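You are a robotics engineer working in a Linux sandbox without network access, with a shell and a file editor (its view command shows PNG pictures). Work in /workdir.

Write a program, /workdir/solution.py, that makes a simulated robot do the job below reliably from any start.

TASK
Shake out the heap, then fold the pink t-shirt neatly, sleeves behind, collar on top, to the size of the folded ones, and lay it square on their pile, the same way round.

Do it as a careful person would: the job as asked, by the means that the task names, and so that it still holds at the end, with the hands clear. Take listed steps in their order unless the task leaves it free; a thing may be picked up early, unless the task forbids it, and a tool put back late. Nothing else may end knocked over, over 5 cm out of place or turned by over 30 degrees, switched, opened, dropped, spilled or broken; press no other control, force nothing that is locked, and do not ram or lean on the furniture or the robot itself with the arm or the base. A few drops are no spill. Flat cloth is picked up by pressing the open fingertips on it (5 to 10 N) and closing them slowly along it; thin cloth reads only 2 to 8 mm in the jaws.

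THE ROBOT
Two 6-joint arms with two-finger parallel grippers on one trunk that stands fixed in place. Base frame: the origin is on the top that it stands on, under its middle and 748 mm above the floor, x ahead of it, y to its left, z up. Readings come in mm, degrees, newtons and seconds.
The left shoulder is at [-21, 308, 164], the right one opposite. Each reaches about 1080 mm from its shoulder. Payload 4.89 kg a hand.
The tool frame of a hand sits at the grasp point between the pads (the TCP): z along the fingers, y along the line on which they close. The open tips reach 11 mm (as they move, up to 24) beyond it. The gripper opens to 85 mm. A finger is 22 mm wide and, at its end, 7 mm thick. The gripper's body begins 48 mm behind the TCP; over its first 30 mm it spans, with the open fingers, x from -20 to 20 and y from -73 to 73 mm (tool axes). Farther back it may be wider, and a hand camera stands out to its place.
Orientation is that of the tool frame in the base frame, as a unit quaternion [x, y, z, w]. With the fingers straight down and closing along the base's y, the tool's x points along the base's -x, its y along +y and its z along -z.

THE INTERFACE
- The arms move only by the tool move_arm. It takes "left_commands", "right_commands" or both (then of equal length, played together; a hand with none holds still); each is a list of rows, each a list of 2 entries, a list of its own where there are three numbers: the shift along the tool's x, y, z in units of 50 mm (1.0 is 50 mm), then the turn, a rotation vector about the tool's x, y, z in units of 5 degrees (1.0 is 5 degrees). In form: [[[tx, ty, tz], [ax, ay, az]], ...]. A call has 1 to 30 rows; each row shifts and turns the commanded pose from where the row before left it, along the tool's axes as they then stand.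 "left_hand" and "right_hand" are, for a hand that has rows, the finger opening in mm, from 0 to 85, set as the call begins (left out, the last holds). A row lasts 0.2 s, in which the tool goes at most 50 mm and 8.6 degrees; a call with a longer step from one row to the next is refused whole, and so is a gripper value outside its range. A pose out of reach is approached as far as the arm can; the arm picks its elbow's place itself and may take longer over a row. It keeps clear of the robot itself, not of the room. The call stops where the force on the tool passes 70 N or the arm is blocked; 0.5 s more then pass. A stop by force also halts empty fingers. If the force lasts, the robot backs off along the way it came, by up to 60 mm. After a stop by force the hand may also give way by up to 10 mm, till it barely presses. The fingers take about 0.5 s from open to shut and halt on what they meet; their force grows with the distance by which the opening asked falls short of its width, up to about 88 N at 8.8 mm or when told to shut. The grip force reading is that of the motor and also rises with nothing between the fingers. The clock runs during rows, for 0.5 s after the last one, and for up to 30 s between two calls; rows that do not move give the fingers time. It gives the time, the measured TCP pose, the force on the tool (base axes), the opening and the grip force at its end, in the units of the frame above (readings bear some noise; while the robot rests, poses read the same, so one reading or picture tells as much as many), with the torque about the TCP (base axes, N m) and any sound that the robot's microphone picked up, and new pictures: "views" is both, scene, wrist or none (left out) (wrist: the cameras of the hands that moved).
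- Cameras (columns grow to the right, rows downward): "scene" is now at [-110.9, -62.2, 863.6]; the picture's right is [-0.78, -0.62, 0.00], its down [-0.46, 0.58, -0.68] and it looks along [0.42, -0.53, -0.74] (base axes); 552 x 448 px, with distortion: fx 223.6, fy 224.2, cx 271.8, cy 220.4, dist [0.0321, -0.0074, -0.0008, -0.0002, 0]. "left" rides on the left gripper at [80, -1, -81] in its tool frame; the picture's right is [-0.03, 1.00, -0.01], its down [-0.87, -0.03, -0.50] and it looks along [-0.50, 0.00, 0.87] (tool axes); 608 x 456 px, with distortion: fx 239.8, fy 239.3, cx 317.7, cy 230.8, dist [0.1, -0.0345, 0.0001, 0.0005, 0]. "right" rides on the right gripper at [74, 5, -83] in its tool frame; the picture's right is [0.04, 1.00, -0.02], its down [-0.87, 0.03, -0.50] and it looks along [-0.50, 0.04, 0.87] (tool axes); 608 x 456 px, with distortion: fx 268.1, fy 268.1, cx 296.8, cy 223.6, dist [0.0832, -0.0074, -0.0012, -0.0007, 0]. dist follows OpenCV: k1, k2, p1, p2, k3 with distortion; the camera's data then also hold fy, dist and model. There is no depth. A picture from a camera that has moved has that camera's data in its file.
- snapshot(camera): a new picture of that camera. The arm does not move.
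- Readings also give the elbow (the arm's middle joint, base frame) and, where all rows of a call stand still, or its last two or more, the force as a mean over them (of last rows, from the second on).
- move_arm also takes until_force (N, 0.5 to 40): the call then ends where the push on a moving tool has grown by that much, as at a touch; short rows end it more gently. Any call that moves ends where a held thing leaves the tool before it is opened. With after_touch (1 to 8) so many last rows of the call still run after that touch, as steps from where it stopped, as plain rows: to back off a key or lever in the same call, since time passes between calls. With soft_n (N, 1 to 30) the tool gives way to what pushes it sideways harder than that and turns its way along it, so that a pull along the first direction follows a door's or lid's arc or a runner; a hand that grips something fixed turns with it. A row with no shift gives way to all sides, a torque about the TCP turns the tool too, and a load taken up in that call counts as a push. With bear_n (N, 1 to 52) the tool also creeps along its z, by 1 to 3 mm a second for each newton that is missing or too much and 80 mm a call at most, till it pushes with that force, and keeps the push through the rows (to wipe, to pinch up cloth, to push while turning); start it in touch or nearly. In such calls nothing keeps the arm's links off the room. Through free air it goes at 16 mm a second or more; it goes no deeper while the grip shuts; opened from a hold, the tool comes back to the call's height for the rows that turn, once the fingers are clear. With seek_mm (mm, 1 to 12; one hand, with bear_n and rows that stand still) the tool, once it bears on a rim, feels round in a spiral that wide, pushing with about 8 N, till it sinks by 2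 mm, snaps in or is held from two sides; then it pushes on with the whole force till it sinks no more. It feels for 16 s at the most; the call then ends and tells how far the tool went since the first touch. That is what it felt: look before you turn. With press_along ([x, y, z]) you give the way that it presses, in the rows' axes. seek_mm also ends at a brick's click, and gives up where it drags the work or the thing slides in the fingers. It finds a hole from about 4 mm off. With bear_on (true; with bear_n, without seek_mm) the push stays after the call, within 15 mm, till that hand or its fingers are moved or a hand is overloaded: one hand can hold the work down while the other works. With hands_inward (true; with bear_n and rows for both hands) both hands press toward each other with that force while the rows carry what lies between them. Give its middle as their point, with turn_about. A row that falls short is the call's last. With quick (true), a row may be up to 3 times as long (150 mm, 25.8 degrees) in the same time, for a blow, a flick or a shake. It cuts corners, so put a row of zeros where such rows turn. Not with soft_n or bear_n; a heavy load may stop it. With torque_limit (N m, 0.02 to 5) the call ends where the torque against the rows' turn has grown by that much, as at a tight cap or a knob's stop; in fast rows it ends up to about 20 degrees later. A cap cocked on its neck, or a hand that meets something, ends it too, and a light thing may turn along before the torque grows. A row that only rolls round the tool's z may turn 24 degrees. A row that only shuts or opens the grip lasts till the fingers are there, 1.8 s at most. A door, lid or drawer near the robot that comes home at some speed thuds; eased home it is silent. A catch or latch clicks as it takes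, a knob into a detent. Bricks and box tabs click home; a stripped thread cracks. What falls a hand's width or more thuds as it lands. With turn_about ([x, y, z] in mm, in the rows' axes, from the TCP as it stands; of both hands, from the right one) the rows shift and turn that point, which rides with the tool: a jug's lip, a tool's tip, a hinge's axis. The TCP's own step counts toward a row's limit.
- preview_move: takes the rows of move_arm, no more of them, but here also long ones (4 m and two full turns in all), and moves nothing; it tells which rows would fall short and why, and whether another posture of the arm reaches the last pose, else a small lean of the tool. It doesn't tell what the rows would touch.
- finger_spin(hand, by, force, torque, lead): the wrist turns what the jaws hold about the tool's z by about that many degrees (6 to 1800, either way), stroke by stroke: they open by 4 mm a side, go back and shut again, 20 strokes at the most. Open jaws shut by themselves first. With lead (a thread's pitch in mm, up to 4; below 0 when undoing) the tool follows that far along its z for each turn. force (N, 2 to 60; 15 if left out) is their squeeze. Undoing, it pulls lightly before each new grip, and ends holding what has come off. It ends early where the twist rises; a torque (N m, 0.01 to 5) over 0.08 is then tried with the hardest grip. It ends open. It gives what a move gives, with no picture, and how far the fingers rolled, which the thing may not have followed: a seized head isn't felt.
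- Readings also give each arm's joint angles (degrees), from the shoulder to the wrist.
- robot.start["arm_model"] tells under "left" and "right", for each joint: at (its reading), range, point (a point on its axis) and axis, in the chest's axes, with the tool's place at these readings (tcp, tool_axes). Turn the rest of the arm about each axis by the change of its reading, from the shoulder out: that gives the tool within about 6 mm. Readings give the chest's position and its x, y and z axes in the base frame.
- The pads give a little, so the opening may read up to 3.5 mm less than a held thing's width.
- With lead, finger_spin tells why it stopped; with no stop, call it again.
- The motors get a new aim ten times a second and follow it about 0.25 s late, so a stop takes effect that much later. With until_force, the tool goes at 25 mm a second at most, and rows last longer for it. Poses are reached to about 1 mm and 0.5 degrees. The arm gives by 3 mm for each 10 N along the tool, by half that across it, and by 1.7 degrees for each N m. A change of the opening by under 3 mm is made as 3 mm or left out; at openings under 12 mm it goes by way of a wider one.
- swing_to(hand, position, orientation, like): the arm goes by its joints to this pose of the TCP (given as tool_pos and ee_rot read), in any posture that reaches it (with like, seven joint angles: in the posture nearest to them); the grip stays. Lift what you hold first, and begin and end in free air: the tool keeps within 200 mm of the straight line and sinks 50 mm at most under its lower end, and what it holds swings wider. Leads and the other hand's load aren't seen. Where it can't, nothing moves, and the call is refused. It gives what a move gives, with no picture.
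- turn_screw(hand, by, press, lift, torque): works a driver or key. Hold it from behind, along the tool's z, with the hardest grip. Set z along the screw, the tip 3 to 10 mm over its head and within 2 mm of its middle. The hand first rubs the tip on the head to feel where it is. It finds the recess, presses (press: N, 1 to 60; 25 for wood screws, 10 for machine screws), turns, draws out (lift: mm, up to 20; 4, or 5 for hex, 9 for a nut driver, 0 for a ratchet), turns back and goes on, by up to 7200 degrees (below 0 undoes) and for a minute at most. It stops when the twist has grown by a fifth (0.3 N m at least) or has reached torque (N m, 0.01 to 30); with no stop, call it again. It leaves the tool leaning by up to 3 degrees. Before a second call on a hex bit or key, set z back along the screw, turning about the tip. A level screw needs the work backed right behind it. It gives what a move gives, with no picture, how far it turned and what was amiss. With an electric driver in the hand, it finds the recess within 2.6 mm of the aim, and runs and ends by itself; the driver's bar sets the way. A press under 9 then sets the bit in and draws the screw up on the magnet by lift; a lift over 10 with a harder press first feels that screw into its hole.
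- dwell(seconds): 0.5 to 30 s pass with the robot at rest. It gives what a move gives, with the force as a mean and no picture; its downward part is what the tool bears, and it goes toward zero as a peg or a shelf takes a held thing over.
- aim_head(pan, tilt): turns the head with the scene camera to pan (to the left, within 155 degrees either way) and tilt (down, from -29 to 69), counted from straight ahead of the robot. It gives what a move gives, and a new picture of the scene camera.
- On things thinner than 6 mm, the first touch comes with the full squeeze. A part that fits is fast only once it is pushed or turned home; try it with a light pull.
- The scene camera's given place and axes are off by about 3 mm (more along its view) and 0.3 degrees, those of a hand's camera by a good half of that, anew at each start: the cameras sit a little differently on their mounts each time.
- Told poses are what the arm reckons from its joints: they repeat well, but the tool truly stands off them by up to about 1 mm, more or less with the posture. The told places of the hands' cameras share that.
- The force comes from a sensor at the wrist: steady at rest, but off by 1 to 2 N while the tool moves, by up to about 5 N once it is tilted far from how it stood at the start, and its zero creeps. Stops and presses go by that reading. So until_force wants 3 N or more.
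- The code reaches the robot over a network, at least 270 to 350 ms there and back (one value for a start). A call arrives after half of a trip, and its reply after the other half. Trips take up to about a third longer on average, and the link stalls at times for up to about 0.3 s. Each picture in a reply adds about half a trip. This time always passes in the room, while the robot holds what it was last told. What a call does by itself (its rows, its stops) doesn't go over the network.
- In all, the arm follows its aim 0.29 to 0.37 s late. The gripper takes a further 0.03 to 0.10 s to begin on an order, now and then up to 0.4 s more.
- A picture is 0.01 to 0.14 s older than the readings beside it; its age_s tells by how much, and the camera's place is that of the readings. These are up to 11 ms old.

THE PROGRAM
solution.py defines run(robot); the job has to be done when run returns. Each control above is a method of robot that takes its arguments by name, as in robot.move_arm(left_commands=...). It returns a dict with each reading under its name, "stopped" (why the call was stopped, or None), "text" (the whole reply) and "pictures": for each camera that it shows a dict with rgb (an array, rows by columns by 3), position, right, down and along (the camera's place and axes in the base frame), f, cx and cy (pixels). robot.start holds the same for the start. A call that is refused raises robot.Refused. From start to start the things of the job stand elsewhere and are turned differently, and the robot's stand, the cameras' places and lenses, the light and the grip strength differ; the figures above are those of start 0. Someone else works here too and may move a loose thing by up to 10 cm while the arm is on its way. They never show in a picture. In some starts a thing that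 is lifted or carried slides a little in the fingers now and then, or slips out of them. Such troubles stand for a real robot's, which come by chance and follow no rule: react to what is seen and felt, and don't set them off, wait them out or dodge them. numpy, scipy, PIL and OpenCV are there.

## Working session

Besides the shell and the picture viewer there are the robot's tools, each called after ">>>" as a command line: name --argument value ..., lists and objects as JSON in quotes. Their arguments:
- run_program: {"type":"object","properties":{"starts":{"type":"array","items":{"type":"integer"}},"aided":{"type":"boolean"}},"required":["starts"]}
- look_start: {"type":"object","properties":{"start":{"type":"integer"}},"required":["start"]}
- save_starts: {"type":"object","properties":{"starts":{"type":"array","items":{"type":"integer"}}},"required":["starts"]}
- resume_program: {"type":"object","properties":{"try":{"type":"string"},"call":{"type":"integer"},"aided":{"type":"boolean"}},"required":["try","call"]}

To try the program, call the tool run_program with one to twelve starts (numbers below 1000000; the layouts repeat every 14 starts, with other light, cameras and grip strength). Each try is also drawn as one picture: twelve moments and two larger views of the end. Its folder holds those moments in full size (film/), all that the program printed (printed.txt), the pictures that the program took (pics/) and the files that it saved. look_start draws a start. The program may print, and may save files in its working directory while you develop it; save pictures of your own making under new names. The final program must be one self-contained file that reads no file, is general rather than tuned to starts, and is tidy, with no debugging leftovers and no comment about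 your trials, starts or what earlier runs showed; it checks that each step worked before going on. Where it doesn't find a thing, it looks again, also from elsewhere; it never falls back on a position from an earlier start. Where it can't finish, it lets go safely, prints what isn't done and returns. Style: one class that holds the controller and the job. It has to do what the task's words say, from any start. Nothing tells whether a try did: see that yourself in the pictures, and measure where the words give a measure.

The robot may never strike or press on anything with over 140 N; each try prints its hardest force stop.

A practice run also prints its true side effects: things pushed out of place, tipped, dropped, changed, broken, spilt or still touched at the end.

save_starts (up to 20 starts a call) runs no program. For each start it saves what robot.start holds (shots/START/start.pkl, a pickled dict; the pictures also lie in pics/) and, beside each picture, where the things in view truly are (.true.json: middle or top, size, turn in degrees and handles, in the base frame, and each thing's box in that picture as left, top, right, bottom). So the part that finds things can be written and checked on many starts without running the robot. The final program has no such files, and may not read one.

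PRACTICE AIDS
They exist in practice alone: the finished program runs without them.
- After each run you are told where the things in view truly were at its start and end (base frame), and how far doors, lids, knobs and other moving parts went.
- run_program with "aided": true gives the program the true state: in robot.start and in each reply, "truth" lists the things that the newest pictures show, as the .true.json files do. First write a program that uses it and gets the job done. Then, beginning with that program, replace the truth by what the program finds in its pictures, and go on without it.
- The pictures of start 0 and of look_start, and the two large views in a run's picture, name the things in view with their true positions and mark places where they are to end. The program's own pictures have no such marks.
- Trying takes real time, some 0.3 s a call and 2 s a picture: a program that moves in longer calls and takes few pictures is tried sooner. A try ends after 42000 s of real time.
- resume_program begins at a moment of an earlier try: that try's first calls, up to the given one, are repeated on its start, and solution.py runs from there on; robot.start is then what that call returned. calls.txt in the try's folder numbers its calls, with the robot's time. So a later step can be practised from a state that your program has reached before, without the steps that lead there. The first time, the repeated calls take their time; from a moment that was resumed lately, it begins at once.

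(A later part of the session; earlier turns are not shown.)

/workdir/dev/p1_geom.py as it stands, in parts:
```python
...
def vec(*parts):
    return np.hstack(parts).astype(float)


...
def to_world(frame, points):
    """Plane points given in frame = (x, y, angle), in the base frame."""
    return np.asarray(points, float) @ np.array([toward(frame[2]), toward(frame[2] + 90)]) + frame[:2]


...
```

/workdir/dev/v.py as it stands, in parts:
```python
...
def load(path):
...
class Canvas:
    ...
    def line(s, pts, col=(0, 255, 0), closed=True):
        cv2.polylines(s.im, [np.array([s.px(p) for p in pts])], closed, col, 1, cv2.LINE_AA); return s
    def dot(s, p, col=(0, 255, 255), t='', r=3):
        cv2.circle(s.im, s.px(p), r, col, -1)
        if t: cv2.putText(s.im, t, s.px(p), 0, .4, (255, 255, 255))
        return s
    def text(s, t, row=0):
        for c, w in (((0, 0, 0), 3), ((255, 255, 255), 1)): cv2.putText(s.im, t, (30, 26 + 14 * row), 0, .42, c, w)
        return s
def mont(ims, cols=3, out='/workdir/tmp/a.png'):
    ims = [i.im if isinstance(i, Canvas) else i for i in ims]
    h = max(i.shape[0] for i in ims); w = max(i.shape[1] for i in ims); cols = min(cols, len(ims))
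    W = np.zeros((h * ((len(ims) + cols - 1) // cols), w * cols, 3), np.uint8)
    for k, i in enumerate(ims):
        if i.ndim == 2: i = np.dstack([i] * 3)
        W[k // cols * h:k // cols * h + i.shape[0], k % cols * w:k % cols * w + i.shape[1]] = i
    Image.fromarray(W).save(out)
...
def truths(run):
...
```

```bash
cd /workdir/dev && cat p2_vision.py p3_shapes.py; cat v.py sl.py gl.py
```

```text
# ---------------------------------------------------------------- pictures as maps of the table

CELL = 2.0
MAP_ORIGIN = vec(-250, -850)
MAP = np.stack(np.meshgrid(np.arange(570), np.arange(850), indexing="ij"), -1) * CELL + MAP_ORIGIN


def project(picture, points):
    """Pixels of base-frame points in a hand's picture, and whether the picture shows them."""
    rays = points - picture["position"]
    depth = np.maximum(rays @ picture["along"], 1e-3)
    x, y = np.clip(rays @ picture["right"] / depth, -3, 3), np.clip(rays @ picture["down"] / depth, -3, 3)
    r2 = x * x + y * y
    k1, k2, p1, p2, k3 = picture.get("dist", np.zeros(5))
    gain = 1 + r2 * (k1 + r2 * (k2 + r2 * k3))
    u = picture["cx"] + picture["f"] * (x * gain + 2 * p1 * x * y + p2 * (r2 + 2 * x * x))
    v = picture["cy"] + picture.get("fy", picture["f"]) * (y * gain + p1 * (r2 + 2 * y * y) + 2 * p2 * x * y)
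    rows, columns = picture["rgb"].shape[:2]
    shown = (r2 < 2.4) & (u > 1) & (u < columns - 2) & (v > 1) & (v < rows - 2)
    # The open fingers hide the rays that meet their camera-side face.
    eye, ray = (picture["position"] - picture["tcp"]) @ picture["axes"], rays @ picture["axes"]
    reach = (13 - eye[0]) / np.minimum(ray[..., 0], -1e-3)
    across, along = np.abs(eye[1] + reach * ray[..., 1]), eye[2] + reach * ray[..., 2]
    hidden = (along < -40) | ((along < 18) & (across > 26) & (across < np.maximum(58, 45 - 1.5 * along)))
    return u.astype(np.float32), v.astype(np.float32), shown & ~hidden


def log_colour(picture):
    """Channels log(G/R), log(B/G) and log brightness: the first two hardly change in shadow."""
    red, green, blue = cv2.split(np.log(cv2.GaussianBlur(picture["rgb"].astype(np.float32), (0, 0), 0.7) + 8))
    return cv2.merge([green - red, blue - green, (red + green) / 2])


def top_view(picture, z):
    """The picture's log colours on the map at height z, and which cells it shows."""
    u, v, shown = project(picture, np.dstack([MAP, np.full(MAP.shape[:2], z)]))
    return cv2.remap(log_colour(picture), u, v, cv2.INTER_LINEAR), shown


def sample(picture, colours, points, z):
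    """Log colours at plane points of any array shape; NaN where the picture doesn't show them."""
    u, v, shown = project(picture, np.concatenate([points, np.full(points.shape[:-1] + (1,), z)], -1))
    values = np.stack([ndimage.map_coordinates(colours[..., k], [v, u], order=1) for k in range(3)], -1)
    values[~shown] = np.nan
    return values


def disc(radius):
    size = 2 * int(radius / CELL) + 1
    return cv2.getStructuringElement(cv2.MORPH_ELLIPSE, (size, size))


def morph(mask, operation, radius):
    return cv2.morphologyEx(mask.astype(np.uint8), operation, disc(radius)).astype(bool)


def fill(polygon):
    mask = np.zeros(MAP.shape[:2], np.uint8)
    cv2.fillPoly(mask, [np.round((polygon - MAP_ORIGIN) / CELL).astype(np.int32)[:, ::-1]], 1)
    return mask.astype(bool)


def outline(mask):
    """The smoothed, anticlockwise outline of a map mask, one point every CELL mm."""
    ring = max(cv2.findContours(mask.astype(np.uint8), cv2.RETR_EXTERNAL, cv2.CHAIN_APPROX_NONE)[0], key=len)
    ring = ndimage.gaussian_filter1d(ring[:, 0, ::-1] * CELL + MAP_ORIGIN, 1.2, axis=0, mode="wrap")
    if cv2.contourArea(ring.astype(np.float32), oriented=True) < 0:
        ring = ring[::-1]
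    return resample(ring + normals(ring) * CELL / 2, CELL)


def wood_colour(colours, shown):
    """The bare top's log colour: the commonest one before the robot, pink left out."""
    zone = colours[shown & (np.abs(MAP[..., 0] - 330) < 250) & (np.abs(MAP[..., 1]) < 480)]
    pinkness = zone[:, 1] - zone[:, 0]
    return np.median(zone[pinkness < np.percentile(pinkness, 25) + 0.25], axis=0)


def find_table(pictures, z):
    """The top's frame: its origin is the far right corner, its x points away from the robot."""
    views = [(p, log_colour(p), wood_colour(*top_view(p, z))) for p in pictures]

    def best_edge(angles, offsets, span):
        scores = []
        for angle in angles:
            line = offsets[:, None, None] * toward(angle) + span[None, :, None] * toward(angle + 90)
            score = 0
            for picture, colours, wood in views:
                inside, outside = (sample(picture, colours, line + d * toward(angle), z) for d in (-7, 7))
                step = np.minimum(np.linalg.norm((inside - outside) * [2, 1, 1], axis=-1), 0.6)
                woody = np.exp(-np.sum(((inside - wood) / [0.15, 0.25, 0.7]) ** 2, axis=-1))
                score = score + np.nansum(step * woody, axis=1)
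            scores.append(score)
        scores = ndimage.gaussian_filter(np.array(scores), (0.5, 1))
        i, j = np.unravel_index(np.argmax(scores), scores.shape)
        return angles[i], offsets[j]

    angle, far = best_edge(np.arange(-24, 24.1, 0.75), np.arange(480.0, 900, 4), np.arange(-480.0, 480, 16))
    _, right = best_edge([angle - 90], np.arange(340.0, 850, 4), np.arange(far - 440, far - 50, 8))
    return vec(far * toward(angle) + right * toward(angle - 90), angle)


def find_pink(pictures, z, region):
    """The pink cloth within a map region: the cells that are pink in every picture that shows them."""
    pink, seen = region.copy(), np.zeros_like(region)
    for picture in pictures:
        colours, shown = top_view(picture, z)
        wood = wood_colour(colours, shown)
        red, blue, light = -colours[..., 0], colours[..., 1], colours[..., 2]
        sure = shown & region & (red + blue > max(0.3, wood[1] - wood[0] + 0.25)) & (red > blue + 0.05)
        sure = morph(sure & (blue > wood[1] + 0.12) & (light > wood[2] - 1.2), cv2.MORPH_OPEN, 10)
        if sure.sum() < 200:
            continue
        cloth = np.median(colours[sure], axis=0)
        axis = (cloth - wood)[:2] * [0.4, 1]
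        pinkness = (red + blue) / (cloth[1] - cloth[0])
        unlike_wood = (colours - wood)[..., :2] @ axis > 0.55 * (cloth - wood)[:2] @ axis
        pink &= (unlike_wood & (pinkness > 0.4) & (red > blue - 0.02)) | ~shown
        seen |= shown
    labels, count = ndimage.label(morph(pink & seen, cv2.MORPH_OPEN, 2))
    if count == 0:
        return None
    plain = morph(labels == 1 + np.argmax(np.bincount(labels.ravel())[1:]), cv2.MORPH_CLOSE, 2)
    mask = ndimage.binary_fill_holes(plain)
    area = mask.sum() * CELL ** 2
    if area < 6000:
        return None
    return {"mask": mask, "outline": outline(mask), "middle": MAP[mask].mean(axis=0), "area": area,
            "print": morph(mask & ~plain, cv2.MORPH_OPEN, 6).sum() * CELL ** 2,
            "whole": (morph(mask, cv2.MORPH_DILATE, 4) & ~seen).sum() < 8}


# ---------------------------------------------------------------- shirt shapes

def mirrored(half):
    """A whole anticlockwise outline from its left half, which runs from the collar down."""
    half = np.array(half, float)
    return np.vstack([half, (half * [1, -1])[-2:0:-1]])


# Both outlines start between the neck points, with x toward the collar; they are scaled to what is seen.
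FOLDED = mirrored([[-11, 0], [-8, 28], [0, 51], [-20, 92], [-110, 88], [-210, 82], [-220, 72], [-220, 0]])
SPREAD = mirrored([[-11, 0], [-8, 28], [0, 52], [-37, 136], [-115, 247], [-192, 190], [-165, 152],
                   [-415, 154], [-415, 0]])
NECK, SHOULDER, CUFF_TOP, CUFF_LOW, ARMPIT, HEM = SPREAD[2:8]


def guess_piles(picture, z, region):
    """Likely frames of a folded yellow shirt in one picture, the best first."""
    colours, shown = top_view(picture, z)
    colours = cv2.GaussianBlur(colours * np.float32([1.6, 0.8, 0.45]), (0, 0), 1.5)[::2, ::2]
    shown, region, places = morph(shown, cv2.MORPH_ERODE, 8)[::2, ::2], region[::2, ::2], MAP[::2, ::2]
    slopes = np.gradient(colours, axis=(0, 1))
    edges = [np.minimum(np.linalg.norm(slopes[0] * c + slopes[1] * s, axis=-1) / 0.045, 1) * shown
             for c, s in (toward(a).astype(np.float32) for a in np.arange(12) * 15)]
    edges = [cv2.GaussianBlur(edge - 0.5 * edges[(k + 6) % 12], (0, 0), 0.8) for k, edge in enumerate(edges)]
    mean = cv2.blur(colours[..., :2], (27, 27))
    spread = np.sqrt(np.maximum(cv2.blur(colours[..., :2] ** 2, (27, 27)) - mean ** 2, 0).sum(axis=-1))
    yellow = (mean[..., 0] > -0.55) & (mean[..., 1] < -0.28) & (spread < 0.07) & shown & region
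    yellow[:40], yellow[-40:], yellow[:, :40], yellow[:, -40:] = False, False, False, False
    rows, columns = np.nonzero(yellow)
    if len(rows) == 0:
        return []
    ring = resample(FOLDED, 10)
    middle = vec(FOLDED[:, 0].min() / 2, 0)
    guesses = []
    for angle in np.arange(-180.0, 180, 6):
        turned = to_world(vec(0, 0, angle), ring - middle)
        score = sum(edges[round(heading(n) / 15) % 12][rows + round(p[0] / (2 * CELL)), columns + round(p[1] / (2 * CELL))]
                    for p, n in zip(turned, normals(turned, 1))) / len(ring)
        k = np.argmax(score)
        guesses.append((score[k], vec(to_world(vec(places[rows[k], columns[k]], angle), -middle), angle)))
    guesses.sort(key=lambda guess: -guess[0])
    best = guesses[0]
    opposite = next(g for g in guesses if abs(wrap(g[1][2] - best[1][2])) > 150)
    return [frame for score, frame in (best, opposite) if score > 0.2]


def fit_pile(pictures, frame, z, size=None):
    """Fit the folded outline to where the top shirt's colour ends; without a size, also its size and height."""
    ring = resample(FOLDED, 6)
    inner = np.stack(np.meshgrid(np.arange(-170, -60, 10), np.arange(-50, 51, 10)), -1).reshape(-1, 2)
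    views = []
    for picture in pictures:
        colours = log_colour(picture)
        top = sample(picture, colours, to_world(frame, inner), z)
        if np.isfinite(top).mean() > 0.5:
            unlike = np.linalg.norm((colours - np.nanmedian(top, axis=0)) / [0.07, 0.2, 0.7], axis=-1)
            views.append((picture, np.minimum(unlike / 1.6, 1).astype(np.float32), colours))
    if not views:
        return None

    def unpack(step):
        if size is not None:
            return frame + step * [1, 1, 0.5], size, z
        return frame + step[:3] * [1, 1, 0.5], 1 + step[3:5] / 150, z + step[5]

    def contrast(step, width):
        where, scale, height = unpack(step)
        points = to_world(where, ring * scale)
        probes = points + np.array([-1, -0.4, 0.4, 1])[:, None, None] * width * normals(points, 1)
        total = 0.0
        for picture, unlike, _ in views:
            u, v, shown = project(picture, np.dstack([probes, np.full(probes.shape[:2], height)]))
            total += np.mean(vec(-1, -1, 1, 1) @ cv2.remap(unlike, u, v, cv2.INTER_LINEAR)
                             * shown.all(axis=0)) / 2
        return total / len(views) - 2e-5 * np.sum(step[3:] ** 2)

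    step = np.zeros(6 if size is None else 3)
    for width in (12.0, 5.0):
        simplex = np.vstack([step, step + 0.6 * width * np.eye(len(step))])
        step = optimize.minimize(lambda s: -contrast(s, width), step, method="Nelder-Mead",
                                 options={"initial_simplex": simplex, "xatol": 0.2, "fatol": 1e-3}).x
    where, scale, height = unpack(step)
    # The neck band shows as dark arcs round the middle of the collar end.
    arcs = np.arange(40.0, 84, 2)[:, None, None] * np.array([toward(a) for a in range(130, 231, 5)]) * [1, 0.85]
    band = 0.0
    for picture, _, colours in views:
        light = sample(picture, colours, to_world(where, arcs * scale), height + 6)[..., 2]
        band += np.mean(np.nan_to_num(np.abs(light[4:] + light[:-4] - 2 * light[2:-2]))) / len(views)
    return {"frame": where, "size": scale, "z": height, "contrast": contrast(step, 5.0), "band": band}


def find_pile(pictures, z, region, size=None):
    """The top shirt of the pile, searched for in the first picture and fitted in all of them."""
    fits = [fit_pile(pictures, frame, z, size) for frame in guess_piles(pictures[0], z, region)]
    fits = [fit for fit in fits if fit and fit["contrast"] > 0.2]
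    return max(fits, key=lambda fit: fit["contrast"] + 2 * fit["band"], default=None)


def match(ring, stretch, near=None):
    """Where a stretch of the shirt's outline lies along a seen one: (misfit in mm, the shirt's frame).

    With near, only placings close to that frame count.
    """
    best = np.inf, None
    seen = ring[:, 0] + 1j * ring[:, 1]
    for scale in (0.94, 0.97, 1.0, 1.03, 1.06):
        corners = scale * (np.array(stretch, float) @ [1, 1j])
        run = vec(0, np.cumsum(np.abs(np.diff(corners))))
        part = np.interp(np.arange(0, run[-1], CELL), run, corners)
        windows = seen[(np.arange(len(seen))[:, None] + np.arange(len(part))) % len(seen)]
        middles, centred = windows.mean(axis=1), part - part.mean()
        turns = np.exp(1j * np.angle(windows @ centred.conj()))
        misfit = np.sqrt(np.mean(np.abs(windows - middles[:, None] - turns[:, None] * centred) ** 2, axis=1))
        origins = middles - turns * part.mean() / scale
        if near is not None:
            expected = to_world(near, [part.mean().real, part.mean().imag]) @ [1, 1j]
            misfit[(np.abs(middles - expected) > 70) | (np.abs(wrap(np.angle(turns, deg=True) - near[2])) > 30)] = np.inf
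        k = np.argmin(misfit)
        if misfit[k] < best[0]:
            best = misfit[k], vec(origins[k].real, origins[k].imag, np.angle(turns[k], deg=True))
    return best


def nearest(ring, point):
    return int(np.argmin(np.linalg.norm(ring - point, axis=1)))


def edge_at(ring, index):
    """A place to take hold of: a point of the outline and the way out of the cloth there."""
    return ring[index % len(ring)], normals(ring, 10)[index % len(ring)]


def find_sleeve(ring):
    """Match one flat sleeve with its shoulder and the neck."""
    stretch = np.vstack([SPREAD[-2:], SPREAD[:6], CUFF_LOW + 10 * unit(ARMPIT - CUFF_LOW)])
    return min(match(ring, stretch), match(ring, stretch[::-1] * [1, -1]), key=lambda m: m[0])


def shoulder_holds(ring, frame, reach):
    """On each side of the neck, the outermost place up to reach mm from it where the top edge lies bare.

    A hold is the place on the table, the way that the shirt's x points there, and the place on the shirt.
    """
    holds = []
    seam = vec(0, np.cumsum(np.linalg.norm(np.diff(SPREAD[2:5], axis=0), axis=1)))
    for side in (1, -1):
        first = nearest(ring, to_world(frame, NECK * [1, side]))
        edge = ring[(first + side * np.arange(round((reach + 26) / CELL))) % len(ring)]
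        x, y = (to_frame(frame, edge) * [1, side]).T
        slope = ndimage.gaussian_filter1d(np.degrees(np.arctan2(-np.gradient(x), np.gradient(y))), 2)
        astray = (slope < 0) | (slope > 80)
        astray[:16], astray[-1] = False, True
        k = np.argmax(astray)
        k = max(k - (22 if slope[k] < 0 else 12), 6)
        twist = side * (np.mean(slope[max(k - 8, 0):k + 9]) - 28)
        holds.append((edge[k], frame[2] + twist, vec(*[np.interp(k * CELL, seam, c) for c in SPREAD[2:5].T]) * [1, side]))
    return holds


def find_hem(ring, near=None):
    return match(ring, [HEM + [80, 0], HEM, HEM * [1, -1], HEM * [1, -1] + [80, 0]], near)


def find_collar(ring, near):
    end = NECK + 28 * unit(SHOULDER - NECK)
    return match(ring, np.vstack([end * [1, -1], SPREAD[-2:], SPREAD[:3], end]), near)


def sides_at(local, x):
    """The left and right ends of an outline's cut at x."""
    cut = local[np.abs(local[:, 0] - x) < 3, 1]
    return vec(cut.max(), cut.min()) if len(cut) else vec(np.nan, np.nan)


def straighten(ring, frame, stations):
    """The frame turned and shifted onto the middle line between an outline's sides, and the width between them."""
    cuts = np.array([sides_at(to_frame(frame, ring), x) for x in stations])
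    slope, offset = np.polyfit(stations, np.nan_to_num(cuts.mean(axis=1)), 1)
    return vec(to_world(frame, [0, offset]), frame[2] + np.degrees(np.arctan(slope))), np.median(cuts[:, 0] - cuts[:, 1])


def measure_packet(ring, angle):
    """A folded shirt whose open end points about that way: the frame at its closed end, its length and its width."""
    hull = resample(cv2.convexHull(ring.astype(np.float32))[:, 0].astype(float), CELL)
    frame, width = straighten(hull, vec(hull.mean(axis=0), angle), np.arange(-70, 61, 10))
    local = to_frame(frame, hull)
    closed = np.median(local[(np.abs(local[:, 1]) < 50) & (local[:, 0] < 0), 0])
    return vec(to_world(frame, [closed, 0]), frame[2]), local[:, 0].max() - closed, width
"""offline helpers on top of the solution's parts"""
import json, glob, time, pickle, sys, os
from PIL import Image
for _f in sorted(glob.glob('/workdir/dev/p[0-9]_*.py')):
    exec(compile(open(_f).read(), _f, 'exec'))
np.set_printoptions(precision=1, suppress=True, linewidth=170)
def load(path):
    path = path.replace('.png', '')
    if not path.startswith('/'): path = '/workdir/runs/' + path
    rd = lambda f: {k: (np.array(v) if isinstance(v, list) else v) for k, v in json.load(open(f)).items()}
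    d = rd(path + '.json'); d['rgb'] = np.array(Image.open(path + '.png').convert('RGB'))
    h = path.split('_')[-1]
    d0 = rd(os.path.dirname(path) + f'/000_{h}.json')
    C = lambda q: np.array([q['right'], q['down'], q['along']]).T
    d['axes'] = C(d) @ C(d0).T @ np.diag([-1., 1, -1])
    d['tcp'] = d['position'] - d['axes'] @ vec(77, 0, -82)
    return d
def rgbmap(p, z):
    u, v, s = project(p, np.dstack([MAP, np.full(MAP.shape[:2], z)]))
    im = cv2.remap(p['rgb'], u, v, cv2.INTER_CUBIC); im[~s] //= 2
    return im
class Canvas:
    def __init__(s, p, z, x=(-150, 800), y=(-750, 750), mm=2.0, grid=100):
        s.x, s.y, s.mm = x, y, mm
        X, Y = np.meshgrid(np.arange(*x, mm), np.arange(*y, mm), indexing='ij')
        s.im = None
        for q in (p if isinstance(p, list) else [p]):
            u, v, sh = project(q, np.stack([X, Y, np.full_like(X, z)], -1))
            im = cv2.remap(q['rgb'], u, v, cv2.INTER_CUBIC)
            d = np.hypot(X - q['position'][0], Y - q['position'][1]) + 1e4 * ~sh
            im[~sh] //= 2
            if s.im is None: s.im, best = im, d
            else: s.im[d < best] = im[d < best]; best = np.minimum(d, best)
        for a in range(-1000, 1000, grid):
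            cv2.putText(s.im, str(a), (0, s.px((a, 0))[1] + 3), 0, .33, (255, 255, 255)); cv2.putText(s.im, '|' + str(a), (s.px((0, a))[0], 10), 0, .33, (255, 255, 255))
    def px(s, p): return int(round((p[1] - s.y[0]) / s.mm)), int(round((p[0] - s.x[0]) / s.mm))
    def line(s, pts, col=(0, 255, 0), closed=True):
        cv2.polylines(s.im, [np.array([s.px(p) for p in pts])], closed, col, 1, cv2.LINE_AA); return s
    def dot(s, p, col=(0, 255, 255), t='', r=3):
        cv2.circle(s.im, s.px(p), r, col, -1)
        if t: cv2.putText(s.im, t, s.px(p), 0, .4, (255, 255, 255))
        return s
    def text(s, t, row=0):
        for c, w in (((0, 0, 0), 3), ((255, 255, 255), 1)): cv2.putText(s.im, t, (30, 26 + 14 * row), 0, .42, c, w)
        return s
def mont(ims, cols=3, out='/workdir/tmp/a.png'):
    ims = [i.im if isinstance(i, Canvas) else i for i in ims]
    h = max(i.shape[0] for i in ims); w = max(i.shape[1] for i in ims); cols = min(cols, len(ims))
    W = np.zeros((h * ((len(ims) + cols - 1) // cols), w * cols, 3), np.uint8)
    for k, i in enumerate(ims):
        if i.ndim == 2: i = np.dstack([i] * 3)
        W[k // cols * h:k // cols * h + i.shape[0], k % cols * w:k % cols * w + i.shape[1]] = i
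    Image.fromarray(W).save(out)
def note(run, name):
    return pickle.load(open(sorted(glob.glob(f'/workdir/runs/{run}/n*{name}*.pkl'))[0], 'rb'))
def truths(run):
    import re
    out = {}; n = 0
    for l in open(f'/workdir/runs/{run}/log.txt'):
        m = re.match(r'\[(\d+) t=', l)
        if m: n = int(m.group(1))
        m = re.match(r'\s+T c (\[.*?\]) own (\[.*\]) neck (\[.*?\]) open', l)
        if m: out[n] = [np.array(eval(g)) for g in m.groups()]
    return out
"""sl.py name mm run... : maps of a look note"""
from v import *
name, mm = sys.argv[1], float(sys.argv[2]); ims=[]
for r in sys.argv[3:]:
  for f in sorted(glob.glob(f'/workdir/runs/{r}/n{name}*.pkl')):
    d=pickle.load(open(f,'rb')); r_=f.split('/')[-2]; n=int(os.path.basename(f)[1:4])
    if not d['kw'].get('cloth'): continue
    o=d['kw']['cloth']['outline']; m=(o.max(0)+o.min(0))/2
    c=Canvas(d['pics'],d['state']['floor']+4,x=(m[0]-210*mm,m[0]+210*mm),y=(m[1]-210*mm,m[1]+210*mm),mm=mm)
    if not os.environ.get('NOLINE'): c.line(o)
    T=truths(r_).get(n)
    if T is not None and T[1].size:
        for i,p in enumerate(T[1]): c.dot(p,(255,255,0),str(i),2)
    c.text(f"{r_} {n} A={d['kw']['cloth']['area']/1000:.0f} pr={np.sum(d['kw']['cloth']['print']):.0f}")
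    ims.append(c)
mont(ims,int(os.environ.get('COLS',3)))
"""gl.py run-glob: pinch gaps and later gaps"""
import sys,glob,re
for f in sorted(glob.glob(f'/workdir/runs/{sys.argv[1]}/log.txt')):
    L=open(f).read().split('\n'); out=[]; hold=False
    for i,l in enumerate(L):
        m=re.match(r'\[(\d+) t=([\d.]+)',l)
        if m:
            if "_hand': 0" in l: hold=True; out.append('\n    ')
            elif "_hand'" in l: hold=False
            if hold:
                g=[re.search(r'(left|right) .* gap ([\d.]+) ([\d.]+)',x) for x in L[i+1:i+3]]
                out.append(f"{m.group(1)}:"+','.join(f"{x.group(1)[0]}{x.group(2)}/{float(x.group(3)):.0f}" for x in g if x))
            if 'STOP' in l: out.append(l[l.index('STOP'):][:160])
        elif 'TEXT' in l or 'Error' in l or l.startswith(('Mishap','solution.Mishap')) or 'Mishap:' in l: out.append('<'+l.strip()[:140]+'>')
        elif ' look ' in l and 'area' in l: out.append('A=%.0f'%(float(re.search(r"'area': ([\d.]+)",l).group(1))/1000))
    print(f.split('/')[-2],' '.join(out))
```

>>> run_program --starts '[0,1,2,3,4,5,7,8,9,12,13,15]' --aided true

```text
start 0: the program ran to its end; ended at 137 s after 38 calls; force stops 0; side effects: rainbow tee is still touched; picture: runs/009_start0/film.png
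truly, at the start (base frame, mm): pink t-shirt middle [313.0, -429.0, 23.0], its own corners (two of the hem, then the upper outer ends) [[319.0, -508.0, -7.0], [309.0, -435.0, -7.0], [410.0, -377.0, -7.0], [237.0, -485.0, -7.0]], the middle of its top edge [334.0, -344.0, -3.0], 20% lying open
truly, at the end (base frame, mm): pink t-shirt middle [395.0, -35.0, -5.0], its own corners (two of the hem, then the upper outer ends) [[302.0, 215.0, -7.0], [560.0, 83.0, -8.0], [566.0, -182.0, -4.0], [155.0, -57.0, 4.0]], the middle of its top edge [344.0, -208.0, -7.0], 92% lying open

start 1: the program ran to its end; ended at 134 s after 38 calls; force stops 0; side effects: rainbow tee is still touched; picture: runs/009_start1/film.png
truly, at the start (base frame, mm): pink t-shirt middle [371.0, -324.0, 28.0], its own corners (two of the hem, then the upper outer ends) [[369.0, -403.0, -2.0], [366.0, -330.0, -2.0], [473.0, -282.0, -3.0], [289.0, -372.0, -3.0]], the middle of its top edge [400.0, -242.0, 1.0], 21% lying open
truly, at the end (base frame, mm): pink t-shirt middle [406.0, -18.0, 0.0], its own corners (two of the hem, then the upper outer ends) [[324.0, 242.0, -2.0], [598.0, 105.0, -3.0], [573.0, -150.0, -3.0], [157.0, -46.0, -3.0]], the middle of its top edge [354.0, -202.0, -2.0], 95% lying open

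start 2: the program ran to its end; ended at 174 s after 50 calls; force stops 0; side effects: none; picture: runs/009_start2/film.png
truly, at the start (base frame, mm): pink t-shirt middle [406.0, -269.0, 28.0], its own corners (two of the hem, then the upper outer ends) [[429.0, -345.0, -2.0], [404.0, -276.0, -2.0], [491.0, -198.0, -3.0], [344.0, -340.0, -3.0]], the middle of its top edge [409.0, -182.0, 1.0], 21% lying open
truly, at the end (base frame, mm): pink t-shirt middle [369.0, -8.0, 3.0], its own corners (two of the hem, then the upper outer ends) [[340.0, 226.0, -2.0], [522.0, 165.0, 10.0], [291.0, -4.0, 21.0], [209.0, -72.0, 17.0]], the middle of its top edge [343.0, -187.0, 1.0], 65% lying open; folded yellow t-shirt middle [135.0, 198.0, 26.0]; folded purple t-shirt middle [143.0, 198.0, 6.0]

start 3: the program ran to its end; ended at 185 s after 52 calls; force stops 0; side effects: rainbow tee is still touched; picture: runs/009_start3/film.png
truly, at the start (base frame, mm): pink t-shirt middle [396.0, -392.0, 25.0], its own corners (two of the hem, then the upper outer ends) [[393.0, -472.0, -5.0], [391.0, -399.0, -5.0], [498.0, -352.0, -6.0], [314.0, -440.0, -6.0]], the middle of its top edge [426.0, -311.0, -2.0], 20% lying open
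truly, at the end (base frame, mm): pink t-shirt middle [431.0, -67.0, 1.0], its own corners (two of the hem, then the upper outer ends) [[487.0, 140.0, 16.0], [571.0, 107.0, 5.0], [381.0, -146.0, 12.0], [410.0, -167.0, 11.0]], the middle of its top edge [354.0, -245.0, -5.0], 53% lying open; folded purple t-shirt middle [186.0, 153.0, 3.0]; folded yellow t-shirt middle [183.0, 161.0, 23.0]

start 4: the program ran to its end; ended at 131 s after 38 calls; force stops 0; side effects: rainbow tee is still touched; picture: runs/009_start4/film.png
truly, at the start (base frame, mm): pink t-shirt middle [305.0, -340.0, 32.0], its own corners (two of the hem, then the upper outer ends) [[322.0, -417.0, 1.0], [302.0, -347.0, 1.0], [394.0, -274.0, 1.0], [238.0, -407.0, 1.0]], the middle of its top edge [313.0, -253.0, 5.0], 21% lying open
truly, at the end (base frame, mm): pink t-shirt middle [384.0, -36.0, 5.0], its own corners (two of the hem, then the upper outer ends) [[297.0, 214.0, 6.0], [579.0, 116.0, 1.0], [555.0, -181.0, 6.0], [180.0, -66.0, 1.0]], the middle of its top edge [348.0, -183.0, 22.0], 90% lying open

start 5: the program ran to its end; ended at 135 s after 39 calls; force stops 0; side effects: rainbow tee is still touched; picture: runs/009_start5/film.png
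truly, at the start (base frame, mm): pink t-shirt middle [375.0, -337.0, 30.0], its own corners (two of the hem, then the upper outer ends) [[378.0, -416.0, -1.0], [372.0, -344.0, -1.0], [475.0, -290.0, -1.0], [297.0, -390.0, -1.0]], the middle of its top edge [400.0, -254.0, 3.0], 21% lying open
truly, at the end (base frame, mm): pink t-shirt middle [404.0, -42.0, 1.0], its own corners (two of the hem, then the upper outer ends) [[342.0, 224.0, 0.0], [627.0, 107.0, -1.0], [574.0, -200.0, 0.0], [141.0, -56.0, 6.0]], the middle of its top edge [337.0, -222.0, 0.0], 98% lying open

start 7: the program ran to its end; ended at 212 s after 61 calls; force stops 0; side effects: rainbow tee is still touched; picture: runs/009_start7/film.png
truly, at the start (base frame, mm): pink t-shirt middle [423.0, -299.0, 26.0], its own corners (two of the hem, then the upper outer ends) [[422.0, -379.0, -5.0], [419.0, -306.0, -5.0], [524.0, -256.0, -5.0], [343.0, -349.0, -5.0]], the middle of its top edge [450.0, -217.0, -1.0], 21% lying open
truly, at the end (base frame, mm): pink t-shirt middle [418.0, -67.0, 3.0], its own corners (two of the hem, then the upper outer ends) [[403.0, 161.0, 2.0], [497.0, 100.0, 9.0], [496.0, -130.0, 16.0], [439.0, -165.0, 1.0]], the middle of its top edge [374.0, -159.0, 12.0], 52% lying open

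start 8: the program ran to its end; ended at 173 s after 50 calls; force stops 0; side effects: none; picture: runs/009_start8/film.png
truly, at the start (base frame, mm): pink t-shirt middle [303.0, -522.0, 27.0], its own corners (two of the hem, then the upper outer ends) [[319.0, -599.0, -4.0], [301.0, -529.0, -4.0], [394.0, -459.0, -4.0], [235.0, -587.0, -4.0]], the middle of its top edge [314.0, -435.0, 0.0], 20% lying open
truly, at the end (base frame, mm): pink t-shirt middle [446.0, -85.0, 2.0], its own corners (two of the hem, then the upper outer ends) [[448.0, 148.0, 12.0], [514.0, 127.0, 12.0], [371.0, -189.0, 7.0], [474.0, -184.0, 18.0]], the middle of its top edge [411.0, -275.0, -3.0], 53% lying open; folded yellow t-shirt middle [171.0, 92.0, 25.0]; folded purple t-shirt middle [177.0, 98.0, 5.0]

start 9: the program ran to its end; ended at 228 s after 67 calls; force stops 0; side effects: none; picture: runs/009_start9/film.png
truly, at the start (base frame, mm): pink t-shirt middle [326.0, -348.0, 22.0], its own corners (two of the hem, then the upper outer ends) [[357.0, -421.0, -8.0], [325.0, -355.0, -8.0], [402.0, -268.0, -9.0], [272.0, -426.0, -9.0]], the middle of its top edge [318.0, -261.0, -5.0], 21% lying open
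truly, at the end (base frame, mm): pink t-shirt middle [148.0, 209.0, 40.0], its own corners (two of the hem, then the upper outer ends) [[204.0, 230.0, 32.0], [161.0, 158.0, 40.0], [230.0, 138.0, -9.0], [214.0, 305.0, -9.0]], the middle of its top edge [226.0, 227.0, 14.0], 31% lying open; folded yellow t-shirt middle [112.0, 210.0, 19.0]; folded purple t-shirt middle [120.0, 205.0, 0.0]

start 12: the program ran to its end; ended at 214 s after 62 calls; force stops 0; side effects: rainbow tee is still touched; picture: runs/009_start12/film.png
truly, at the start (base frame, mm): pink t-shirt middle [273.0, -410.0, 22.0], its own corners (two of the hem, then the upper outer ends) [[268.0, -489.0, -8.0], [269.0, -417.0, -8.0], [377.0, -373.0, -8.0], [190.0, -455.0, -8.0]], the middle of its top edge [306.0, -330.0, -4.0], 21% lying open
truly, at the end (base frame, mm): pink t-shirt middle [397.0, 79.0, 4.0], its own corners (two of the hem, then the upper outer ends) [[375.0, 201.0, 6.0], [460.0, 172.0, 2.0], [375.0, 63.0, 4.0], [390.0, 17.0, 4.0]], the middle of its top edge [419.0, 178.0, -2.0], 29% lying open; folded purple t-shirt middle [49.0, 172.0, 0.0]; folded yellow t-shirt middle [44.0, 178.0, 20.0]

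start 13: the program ran to its end; ended at 134 s after 38 calls; force stops 0; side effects: rainbow tee is still touched; picture: runs/009_start13/film.png
truly, at the start (base frame, mm): pink t-shirt middle [283.0, -414.0, 28.0], its own corners (two of the hem, then the upper outer ends) [[312.0, -488.0, -2.0], [282.0, -421.0, -2.0], [361.0, -336.0, -2.0], [227.0, -490.0, -2.0]], the middle of its top edge [278.0, -327.0, 2.0], 21% lying open; folded yellow t-shirt middle [192.0, 204.0, 26.0]
truly, at the end (base frame, mm): pink t-shirt middle [422.0, -67.0, 0.0], its own corners (two of the hem, then the upper outer ends) [[395.0, 204.0, -2.0], [659.0, 48.0, -3.0], [561.0, -276.0, 3.0], [164.0, -43.0, 1.0]], the middle of its top edge [336.0, -217.0, -2.0], 96% lying open

start 15: the program ran to its end; ended at 167 s after 50 calls; force stops 0; side effects: none; picture: runs/009_start15/film.png
truly, at the start (base frame, mm): pink t-shirt middle [371.0, -324.0, 28.0], its own corners (two of the hem, then the upper outer ends) [[369.0, -403.0, -2.0], [366.0, -330.0, -2.0], [473.0, -282.0, -3.0], [289.0, -372.0, -3.0]], the middle of its top edge [400.0, -242.0, 1.0], 21% lying open
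truly, at the end (base frame, mm): pink t-shirt middle [388.0, -8.0, 4.0], its own corners (two of the hem, then the upper outer ends) [[402.0, 221.0, 7.0], [471.0, 194.0, 13.0], [365.0, -94.0, 10.0], [382.0, -82.0, 30.0]], the middle of its top edge [341.0, -193.0, -2.0], 54% lying open; folded yellow t-shirt middle [96.0, 221.0, 26.0]
```

```bash
cd /workdir/dev; python3 gl.py '009*' | cut -c1-330; for r in ../runs/009*; do echo $r; tail -4 $r/log.txt | cut -c1-200; done
```

```text
009_start0 A=27 
     13:r2.7/84 14:r2.7/84 A=61 
     20:l2.0/88,r2.0/88 21:l1.5/88,r2.0/88 22:l1.5/88,r2.0/88 23:l1.5/88,r2.0/87 A=121 
     29:l2.0/88,r1.2/88 30:l2.0/88,r1.2/88 31:l2.0/88,r1.2/88 32:l2.0/88,r1.2/88 A=135 
     38:l0.0/64,r2.4/87 <<run_path>.Mishap: a pinch caught no cloth>
009_start1 A=28 
     13:r3.0/50 14:r3.0/50 A=65 
     20:l2.3/50,r2.3/50 21:l2.3/49,r1.9/50 22:l2.3/50,r1.9/50 23:l2.3/50,r1.9/50 A=138 
     29:l1.9/50,r1.5/50 30:l1.9/49,r1.5/49 31:l1.9/49,r1.5/50 32:l1.9/50,r1.5/50 A=144 
     38:l0.0/39,r2.3/49 <<run_path>.Mishap: a pinch caught no cloth>
009_start12 A=28 
     13:r2.9/29 14:r2.9/29 A=61 
     20:l1.9/33,r1.9/33 21:l1.9/33,r1.7/32 22:l1.9/32,r1.7/33 23:l1.9/33,r1.7/33 A=124 
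     29:l1.9/33,r1.7/33 30:l1.9/32,r1.7/33 31:l1.9/33,r1.7/33 32:l1.9/33,r1.7/33 A=139 
     38:l1.9/33,r3.6/11 39:l1.9/33,r3.1/11 A=105 
     45:l1.9/33,r3.6/29 46:l1.9/33,r3.1/28 A=78 
     52:l1.7/33,r1.9/33 53:l1.7/33,r1.9/33 A=31 
     62:r0.0/27 <<run_path>.Mishap: a pinch caught no cloth>
009_start13 A=29 
     13:r2.4/95 14:r2.4/94 A=62 
     20:l1.6/94,r2.0/95 21:l1.2/95,r2.0/95 22:l1.2/95,r2.0/95 23:l1.2/95,r2.0/95 A=127 
     29:l2.0/95,r1.6/95 30:l2.0/94,r1.6/95 31:l2.0/95,r1.6/94 32:l2.0/94,r1.6/95 A=143 
     38:l0.0/76,r2.0/95 <<run_path>.Mishap: a pinch caught no cloth>
009_start15 A=28 
     13:r2.7/56 14:r2.7/56 A=61 
     20:l2.4/58,r2.0/57 21:l2.4/57,r2.0/56 22:l2.4/57,r2.0/57 23:l2.4/57,r2.0/57 A=129 
     29:l2.0/57,r1.4/57 30:l2.0/57,r1.4/57 31:l2.0/57,r1.4/56 32:l2.0/56,r1.4/57 A=141 
     38:l1.4/57,r2.4/57 39:l1.4/57,r2.4/56 A=108 
     45:l2.0/57,r2.0/57 46:l2.0/57,r2.0/57 A=77 <TEXT right hand out of reach, approached as far as the arm can: row 8 (row 8: the arm would meet the other arm; short by 35.0 mm and 0.0 deg> <TEXT right hand out of reach, approached as far as the arm can: row 1 (row 1: the arm would meet the other arm; short by 14.0 mm and 7.0 d
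009_start2 A=29 
     13:r2.3/58 14:r2.3/57 A=63 
     20:l2.1/58,r2.1/58 21:l2.1/58,r2.1/58 22:l2.1/58,r2.1/58 23:l2.1/58,r2.1/57 A=132 
     29:l1.6/57,r2.3/58 30:l1.6/58,r2.3/57 31:l1.6/58,r2.3/58 32:l1.6/57,r2.3/58 A=135 
     38:l2.1/58,r2.1/58 39:l2.1/58,r2.1/58 A=96 
     45:l2.1/58,r2.9/58 46:l2.1/58,r2.9/58 A=94 <TEXT left hand out of reach, approached as far as the arm can: row 10 (row 10: the arm would meet the other arm; short by 27.0 mm and 4.0 de> <TEXT left hand out of reach, approached as far as the arm can: row 1 (row 1: the arm would meet the other arm; short by 37.0 mm and 5.0 de
009_start3 A=28 
     13:r3.6/6 14:r2.4/57 A=59 
     20:l2.4/56,r2.0/57 21:l2.0/56,r2.0/57 22:l2.0/57,r2.0/57 23:l2.0/57,r2.0/57 A=130 
     29:l2.0/56,r2.0/57 30:l2.0/57,r2.0/56 31:l2.0/57,r2.0/57 32:l2.0/57,r2.0/56 A=137 
     38:l1.5/57,r2.8/57 39:l1.5/57,r2.8/56 A=101 
     45:l2.0/57,r2.4/56 46:l2.0/57,r2.0/57 A=76 
     52:l0.0/44 <<run_path>.Mishap: a pinch caught no cloth>
009_start4 A=28 
     13:r2.9/61 14:r2.9/60 A=62 
     20:l1.9/60,r2.4/60 21:l1.9/61,r1.9/60 22:l1.9/61,r1.9/60 23:l1.9/61,r1.9/61 A=127 
     29:l1.7/61,r1.9/61 30:l1.7/61,r1.9/61 31:l1.7/61,r1.9/60 32:l1.7/60,r1.9/60 A=133 
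     38:l0.0/49,r2.4/60 <<run_path>.Mishap: a pinch caught no cloth>
009_start5 A=28 
     13:r2.0/78 14:r2.0/78 A=60 
     20:l2.0/96,r1.5/97 21:l2.0/97,r1.5/97 22:l2.0/97,r1.5/97 23:l2.0/96,r1.5/96 A=131 
     30:l1.5/96,r1.5/96 31:l1.5/97,r1.5/97 32:l1.5/97,r1.5/96 33:l1.5/96,r1.5/97 A=147 
     39:l0.0/77,r1.5/96 <<run_path>.Mishap: a pinch caught no cloth>
009_start7 A=28 
     13:r3.2/12 14:r3.2/13 A=54 
     20:l3.2/42,r2.0/42 21:l2.7/42,r2.0/42 22:l2.7/42,r2.0/42 23:l2.7/42,r2.0/42 A=110 
     29:l2.4/42,r2.7/42 30:l2.4/42,r2.4/42 31:l2.4/42,r2.4/42 32:l2.4/42,r2.4/41 A=106 
     38:l2.4/42,r1.5/41 39:l2.4/41,r1.5/41 40:l2.4/42,r1.5/42 41:l2.4/42,r1.5/42 A=119 
     47:l2.4/42,r3.2/38 48:l2.4/42,r2.7/38 A=107 
     54:l2.0/41,r4.1/9 55:l2.4/42,r3.6/8 A=76 
     61:l0.0/34,r1.2/42 <<run_path>.Mishap: a pinch caught no cloth>
009_start8 A=28 
     13:r2.4/33 14:r2.4/33 A=61 
     20:l2.7/36,r2.4/37 21:l2.7/37,r2.4/36 22:l2.7/37,r2.4/37 23:l2.7/37,r2.4/37 A=136 
     29:l2.4/37,r2.4/36 30:l2.4/37,r2.4/36 31:l2.4/37,r2.4/36 32:l2.4/37,r2.4/36 A=144 
     38:l1.6/37,r2.4/37 39:l1.6/36,r2.4/37 A=109 
     45:l1.9/36,r2.4/37 46:l1.9/37,r2.4/36 A=78 <TEXT left hand out of reach, approached as far as the arm can: row 8 (row 8: the arm would meet the other arm; short by 21.0 mm and 0.0 degr> <TEXT left hand out of reach, approached as far as the arm can: row 1 (row 1: the arm would meet the other arm; short by 13.0 mm and 7.0 de
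009_start9 A=28 
     13:r2.5/69 14:r2.5/69 A=59 
     20:l2.1/71,r2.1/70 21:l2.1/71,r1.5/71 22:l2.1/70,r1.5/72 23:l2.1/71,r1.5/71 A=126 
     29:l2.1/71,r1.5/71 30:l2.1/70,r1.5/71 31:l2.1/71,r1.5/71 32:l2.1/71,r1.5/71 A=137 
     38:l2.5/70,r2.5/70 39:l2.5/71,r2.5/71 A=107 
     45:l2.5/71,r3.2/71 46:l2.5/71,r3.2/70 A=81 
     52:l2.1/71,r1.5/71 53:l2.1/71,r1.5/70 A=41 
     62:r2.9/70 63:r2.9/71 64:r2.9/70
../runs/009_start0
  File "solution.py", line 707, in pinch
    raise Mishap("a pinch caught no cloth")
<run_path>.Mishap: a pinch caught no cloth

../runs/009_start1
  File "solution.py", line 707, in pinch
    raise Mishap("a pinch caught no cloth")
<run_path>.Mishap: a pinch caught no cloth

../runs/009_start12
  File "solution.py", line 707, in pinch
    raise Mishap("a pinch caught no cloth")
<run_path>.Mishap: a pinch caught no cloth

../runs/009_start13
  File "solution.py", line 707, in pinch
    raise Mishap("a pinch caught no cloth")
<run_path>.Mishap: a pinch caught no cloth

../runs/009_start15
  File "solution.py", line 540, in move
    raise Mishap("an arm could not reach")
<run_path>.Mishap: an arm could not reach

../runs/009_start2
  File "solution.py", line 540, in move
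    raise Mishap("an arm could not reach")
<run_path>.Mishap: an arm could not reach

../runs/009_start3
  File "solution.py", line 707, in pinch
    raise Mishap("a pinch caught no cloth")
<run_path>.Mishap: a pinch caught no cloth

../runs/009_start4
  File "solution.py", line 707, in pinch
    raise Mishap("a pinch caught no cloth")
<run_path>.Mishap: a pinch caught no cloth

../runs/009_start5
  File "solution.py", line 707, in pinch
    raise Mishap("a pinch caught no cloth")
<run_path>.Mishap: a pinch caught no cloth

../runs/009_start7
  File "solution.py", line 707, in pinch
    raise Mishap("a pinch caught no cloth")
<run_path>.Mishap: a pinch caught no cloth

../runs/009_start8
  File "solution.py", line 540, in move
    raise Mishap("an arm could not reach")
<run_path>.Mishap: an arm could not reach

../runs/009_start9
[67 t=228.1 real=1544] rows=5 {'right_hand': 85.0, 'views': 'wrist'} 
     right [278, 120, 290, 0, 38, -10] F [-0.5, 0.7, 1.1] gap 85.1 0.0 j [41, 17, 0, 80, 73, 58, 34]
      T c [148, 209, 40] own [[204, 230, 32], [161, 158, 40], [230, 138, -9], [214, 305, -9]] neck [226, 227, 14] open 0.31 top 72.0
NOTE 67 final {}
```

View /workdir/runs/009_start0/film.png

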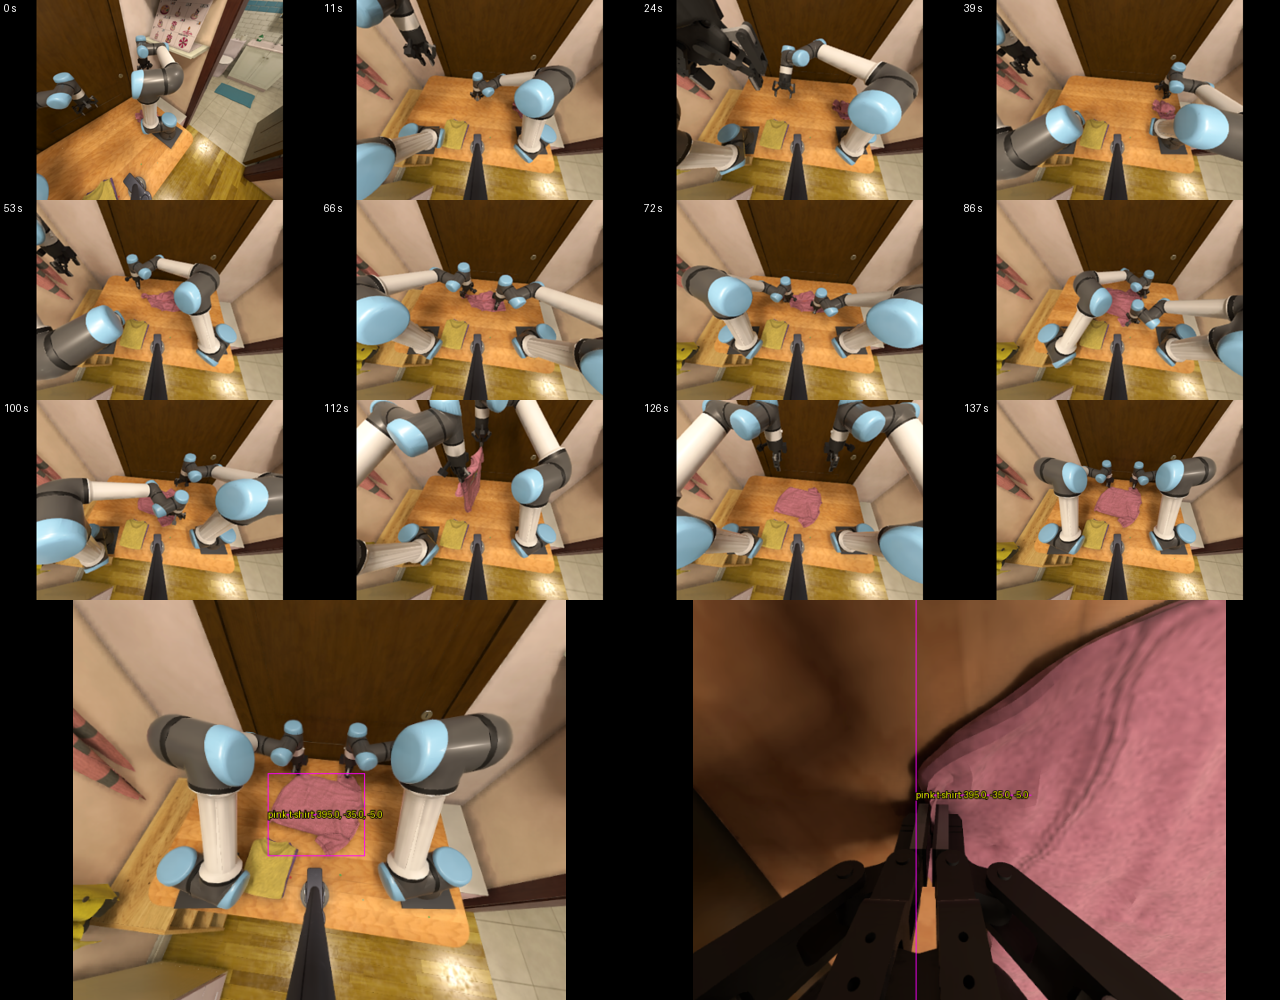

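```bash
cd /workdir/dev && cat > pz.py <<'EOF'
"""pz.py run:call ... : the look before a pinch (call = closing call), with the finger tips drawn"""
from v import *
import re
mm=float(os.environ.get('MM',1.3)); ims=[]
for a in sys.argv[1:]:
    r,n=a.split(':'); n=int(n); r=glob.glob(f'/workdir/runs/{r}')[0].split('/')[-1]
    fs=[f for f in sorted(glob.glob(f'/workdir/runs/{r}/n*look*.pkl')) if int(os.path.basename(f)[1:4])<n]
    d=pickle.load(open(fs[-1],'rb')); k=int(os.path.basename(fs[-1])[1:4])
    L=open(f'/workdir/runs/{r}/log.txt').read().split('\n')
    i=[j for j,l in enumerate(L) if l.startswith(f'[{n} t=')][0]
    hs=[re.search(r'(left|right) (\[.*?\]) .* gap ([\d.]+)',x) for x in L[i+1:i+3]]
    o=d['kw']['cloth']['outline']; m=(o.max(0)+o.min(0))/2
    c=Canvas(d['pics'],d['state']['floor']+4,x=(m[0]-210*mm,m[0]+210*mm),y=(m[1]-210*mm,m[1]+210*mm),mm=mm)
    if not os.environ.get('NOLINE'): c.line(o)
    T=truths(r).get(k)
    if T is not None and T[1].size:
        for j,p in enumerate(T[1]): c.dot(p,(255,255,0),'',2)
    for h in hs:
        if not h: continue
        p=np.array(eval(h.group(2)),float)
        for s in (1,-1):
            c.line(to_world(vec(p[:2],p[3]),[[-11,18*s],[11,18*s],[11,25*s],[-11,25*s]]),(0,255,255) if float(h.group(3))>0.5 else (255,0,0))
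    c.text(f"{r} {n}"); ims.append(c)
mont(ims,int(os.environ.get('COLS',4)))
EOF
python3 pz.py 009_start{0,1,13,4,12,15,2,3,8,9}:38 009_start5:39 009_start7:47
```

```text
(no output)
```

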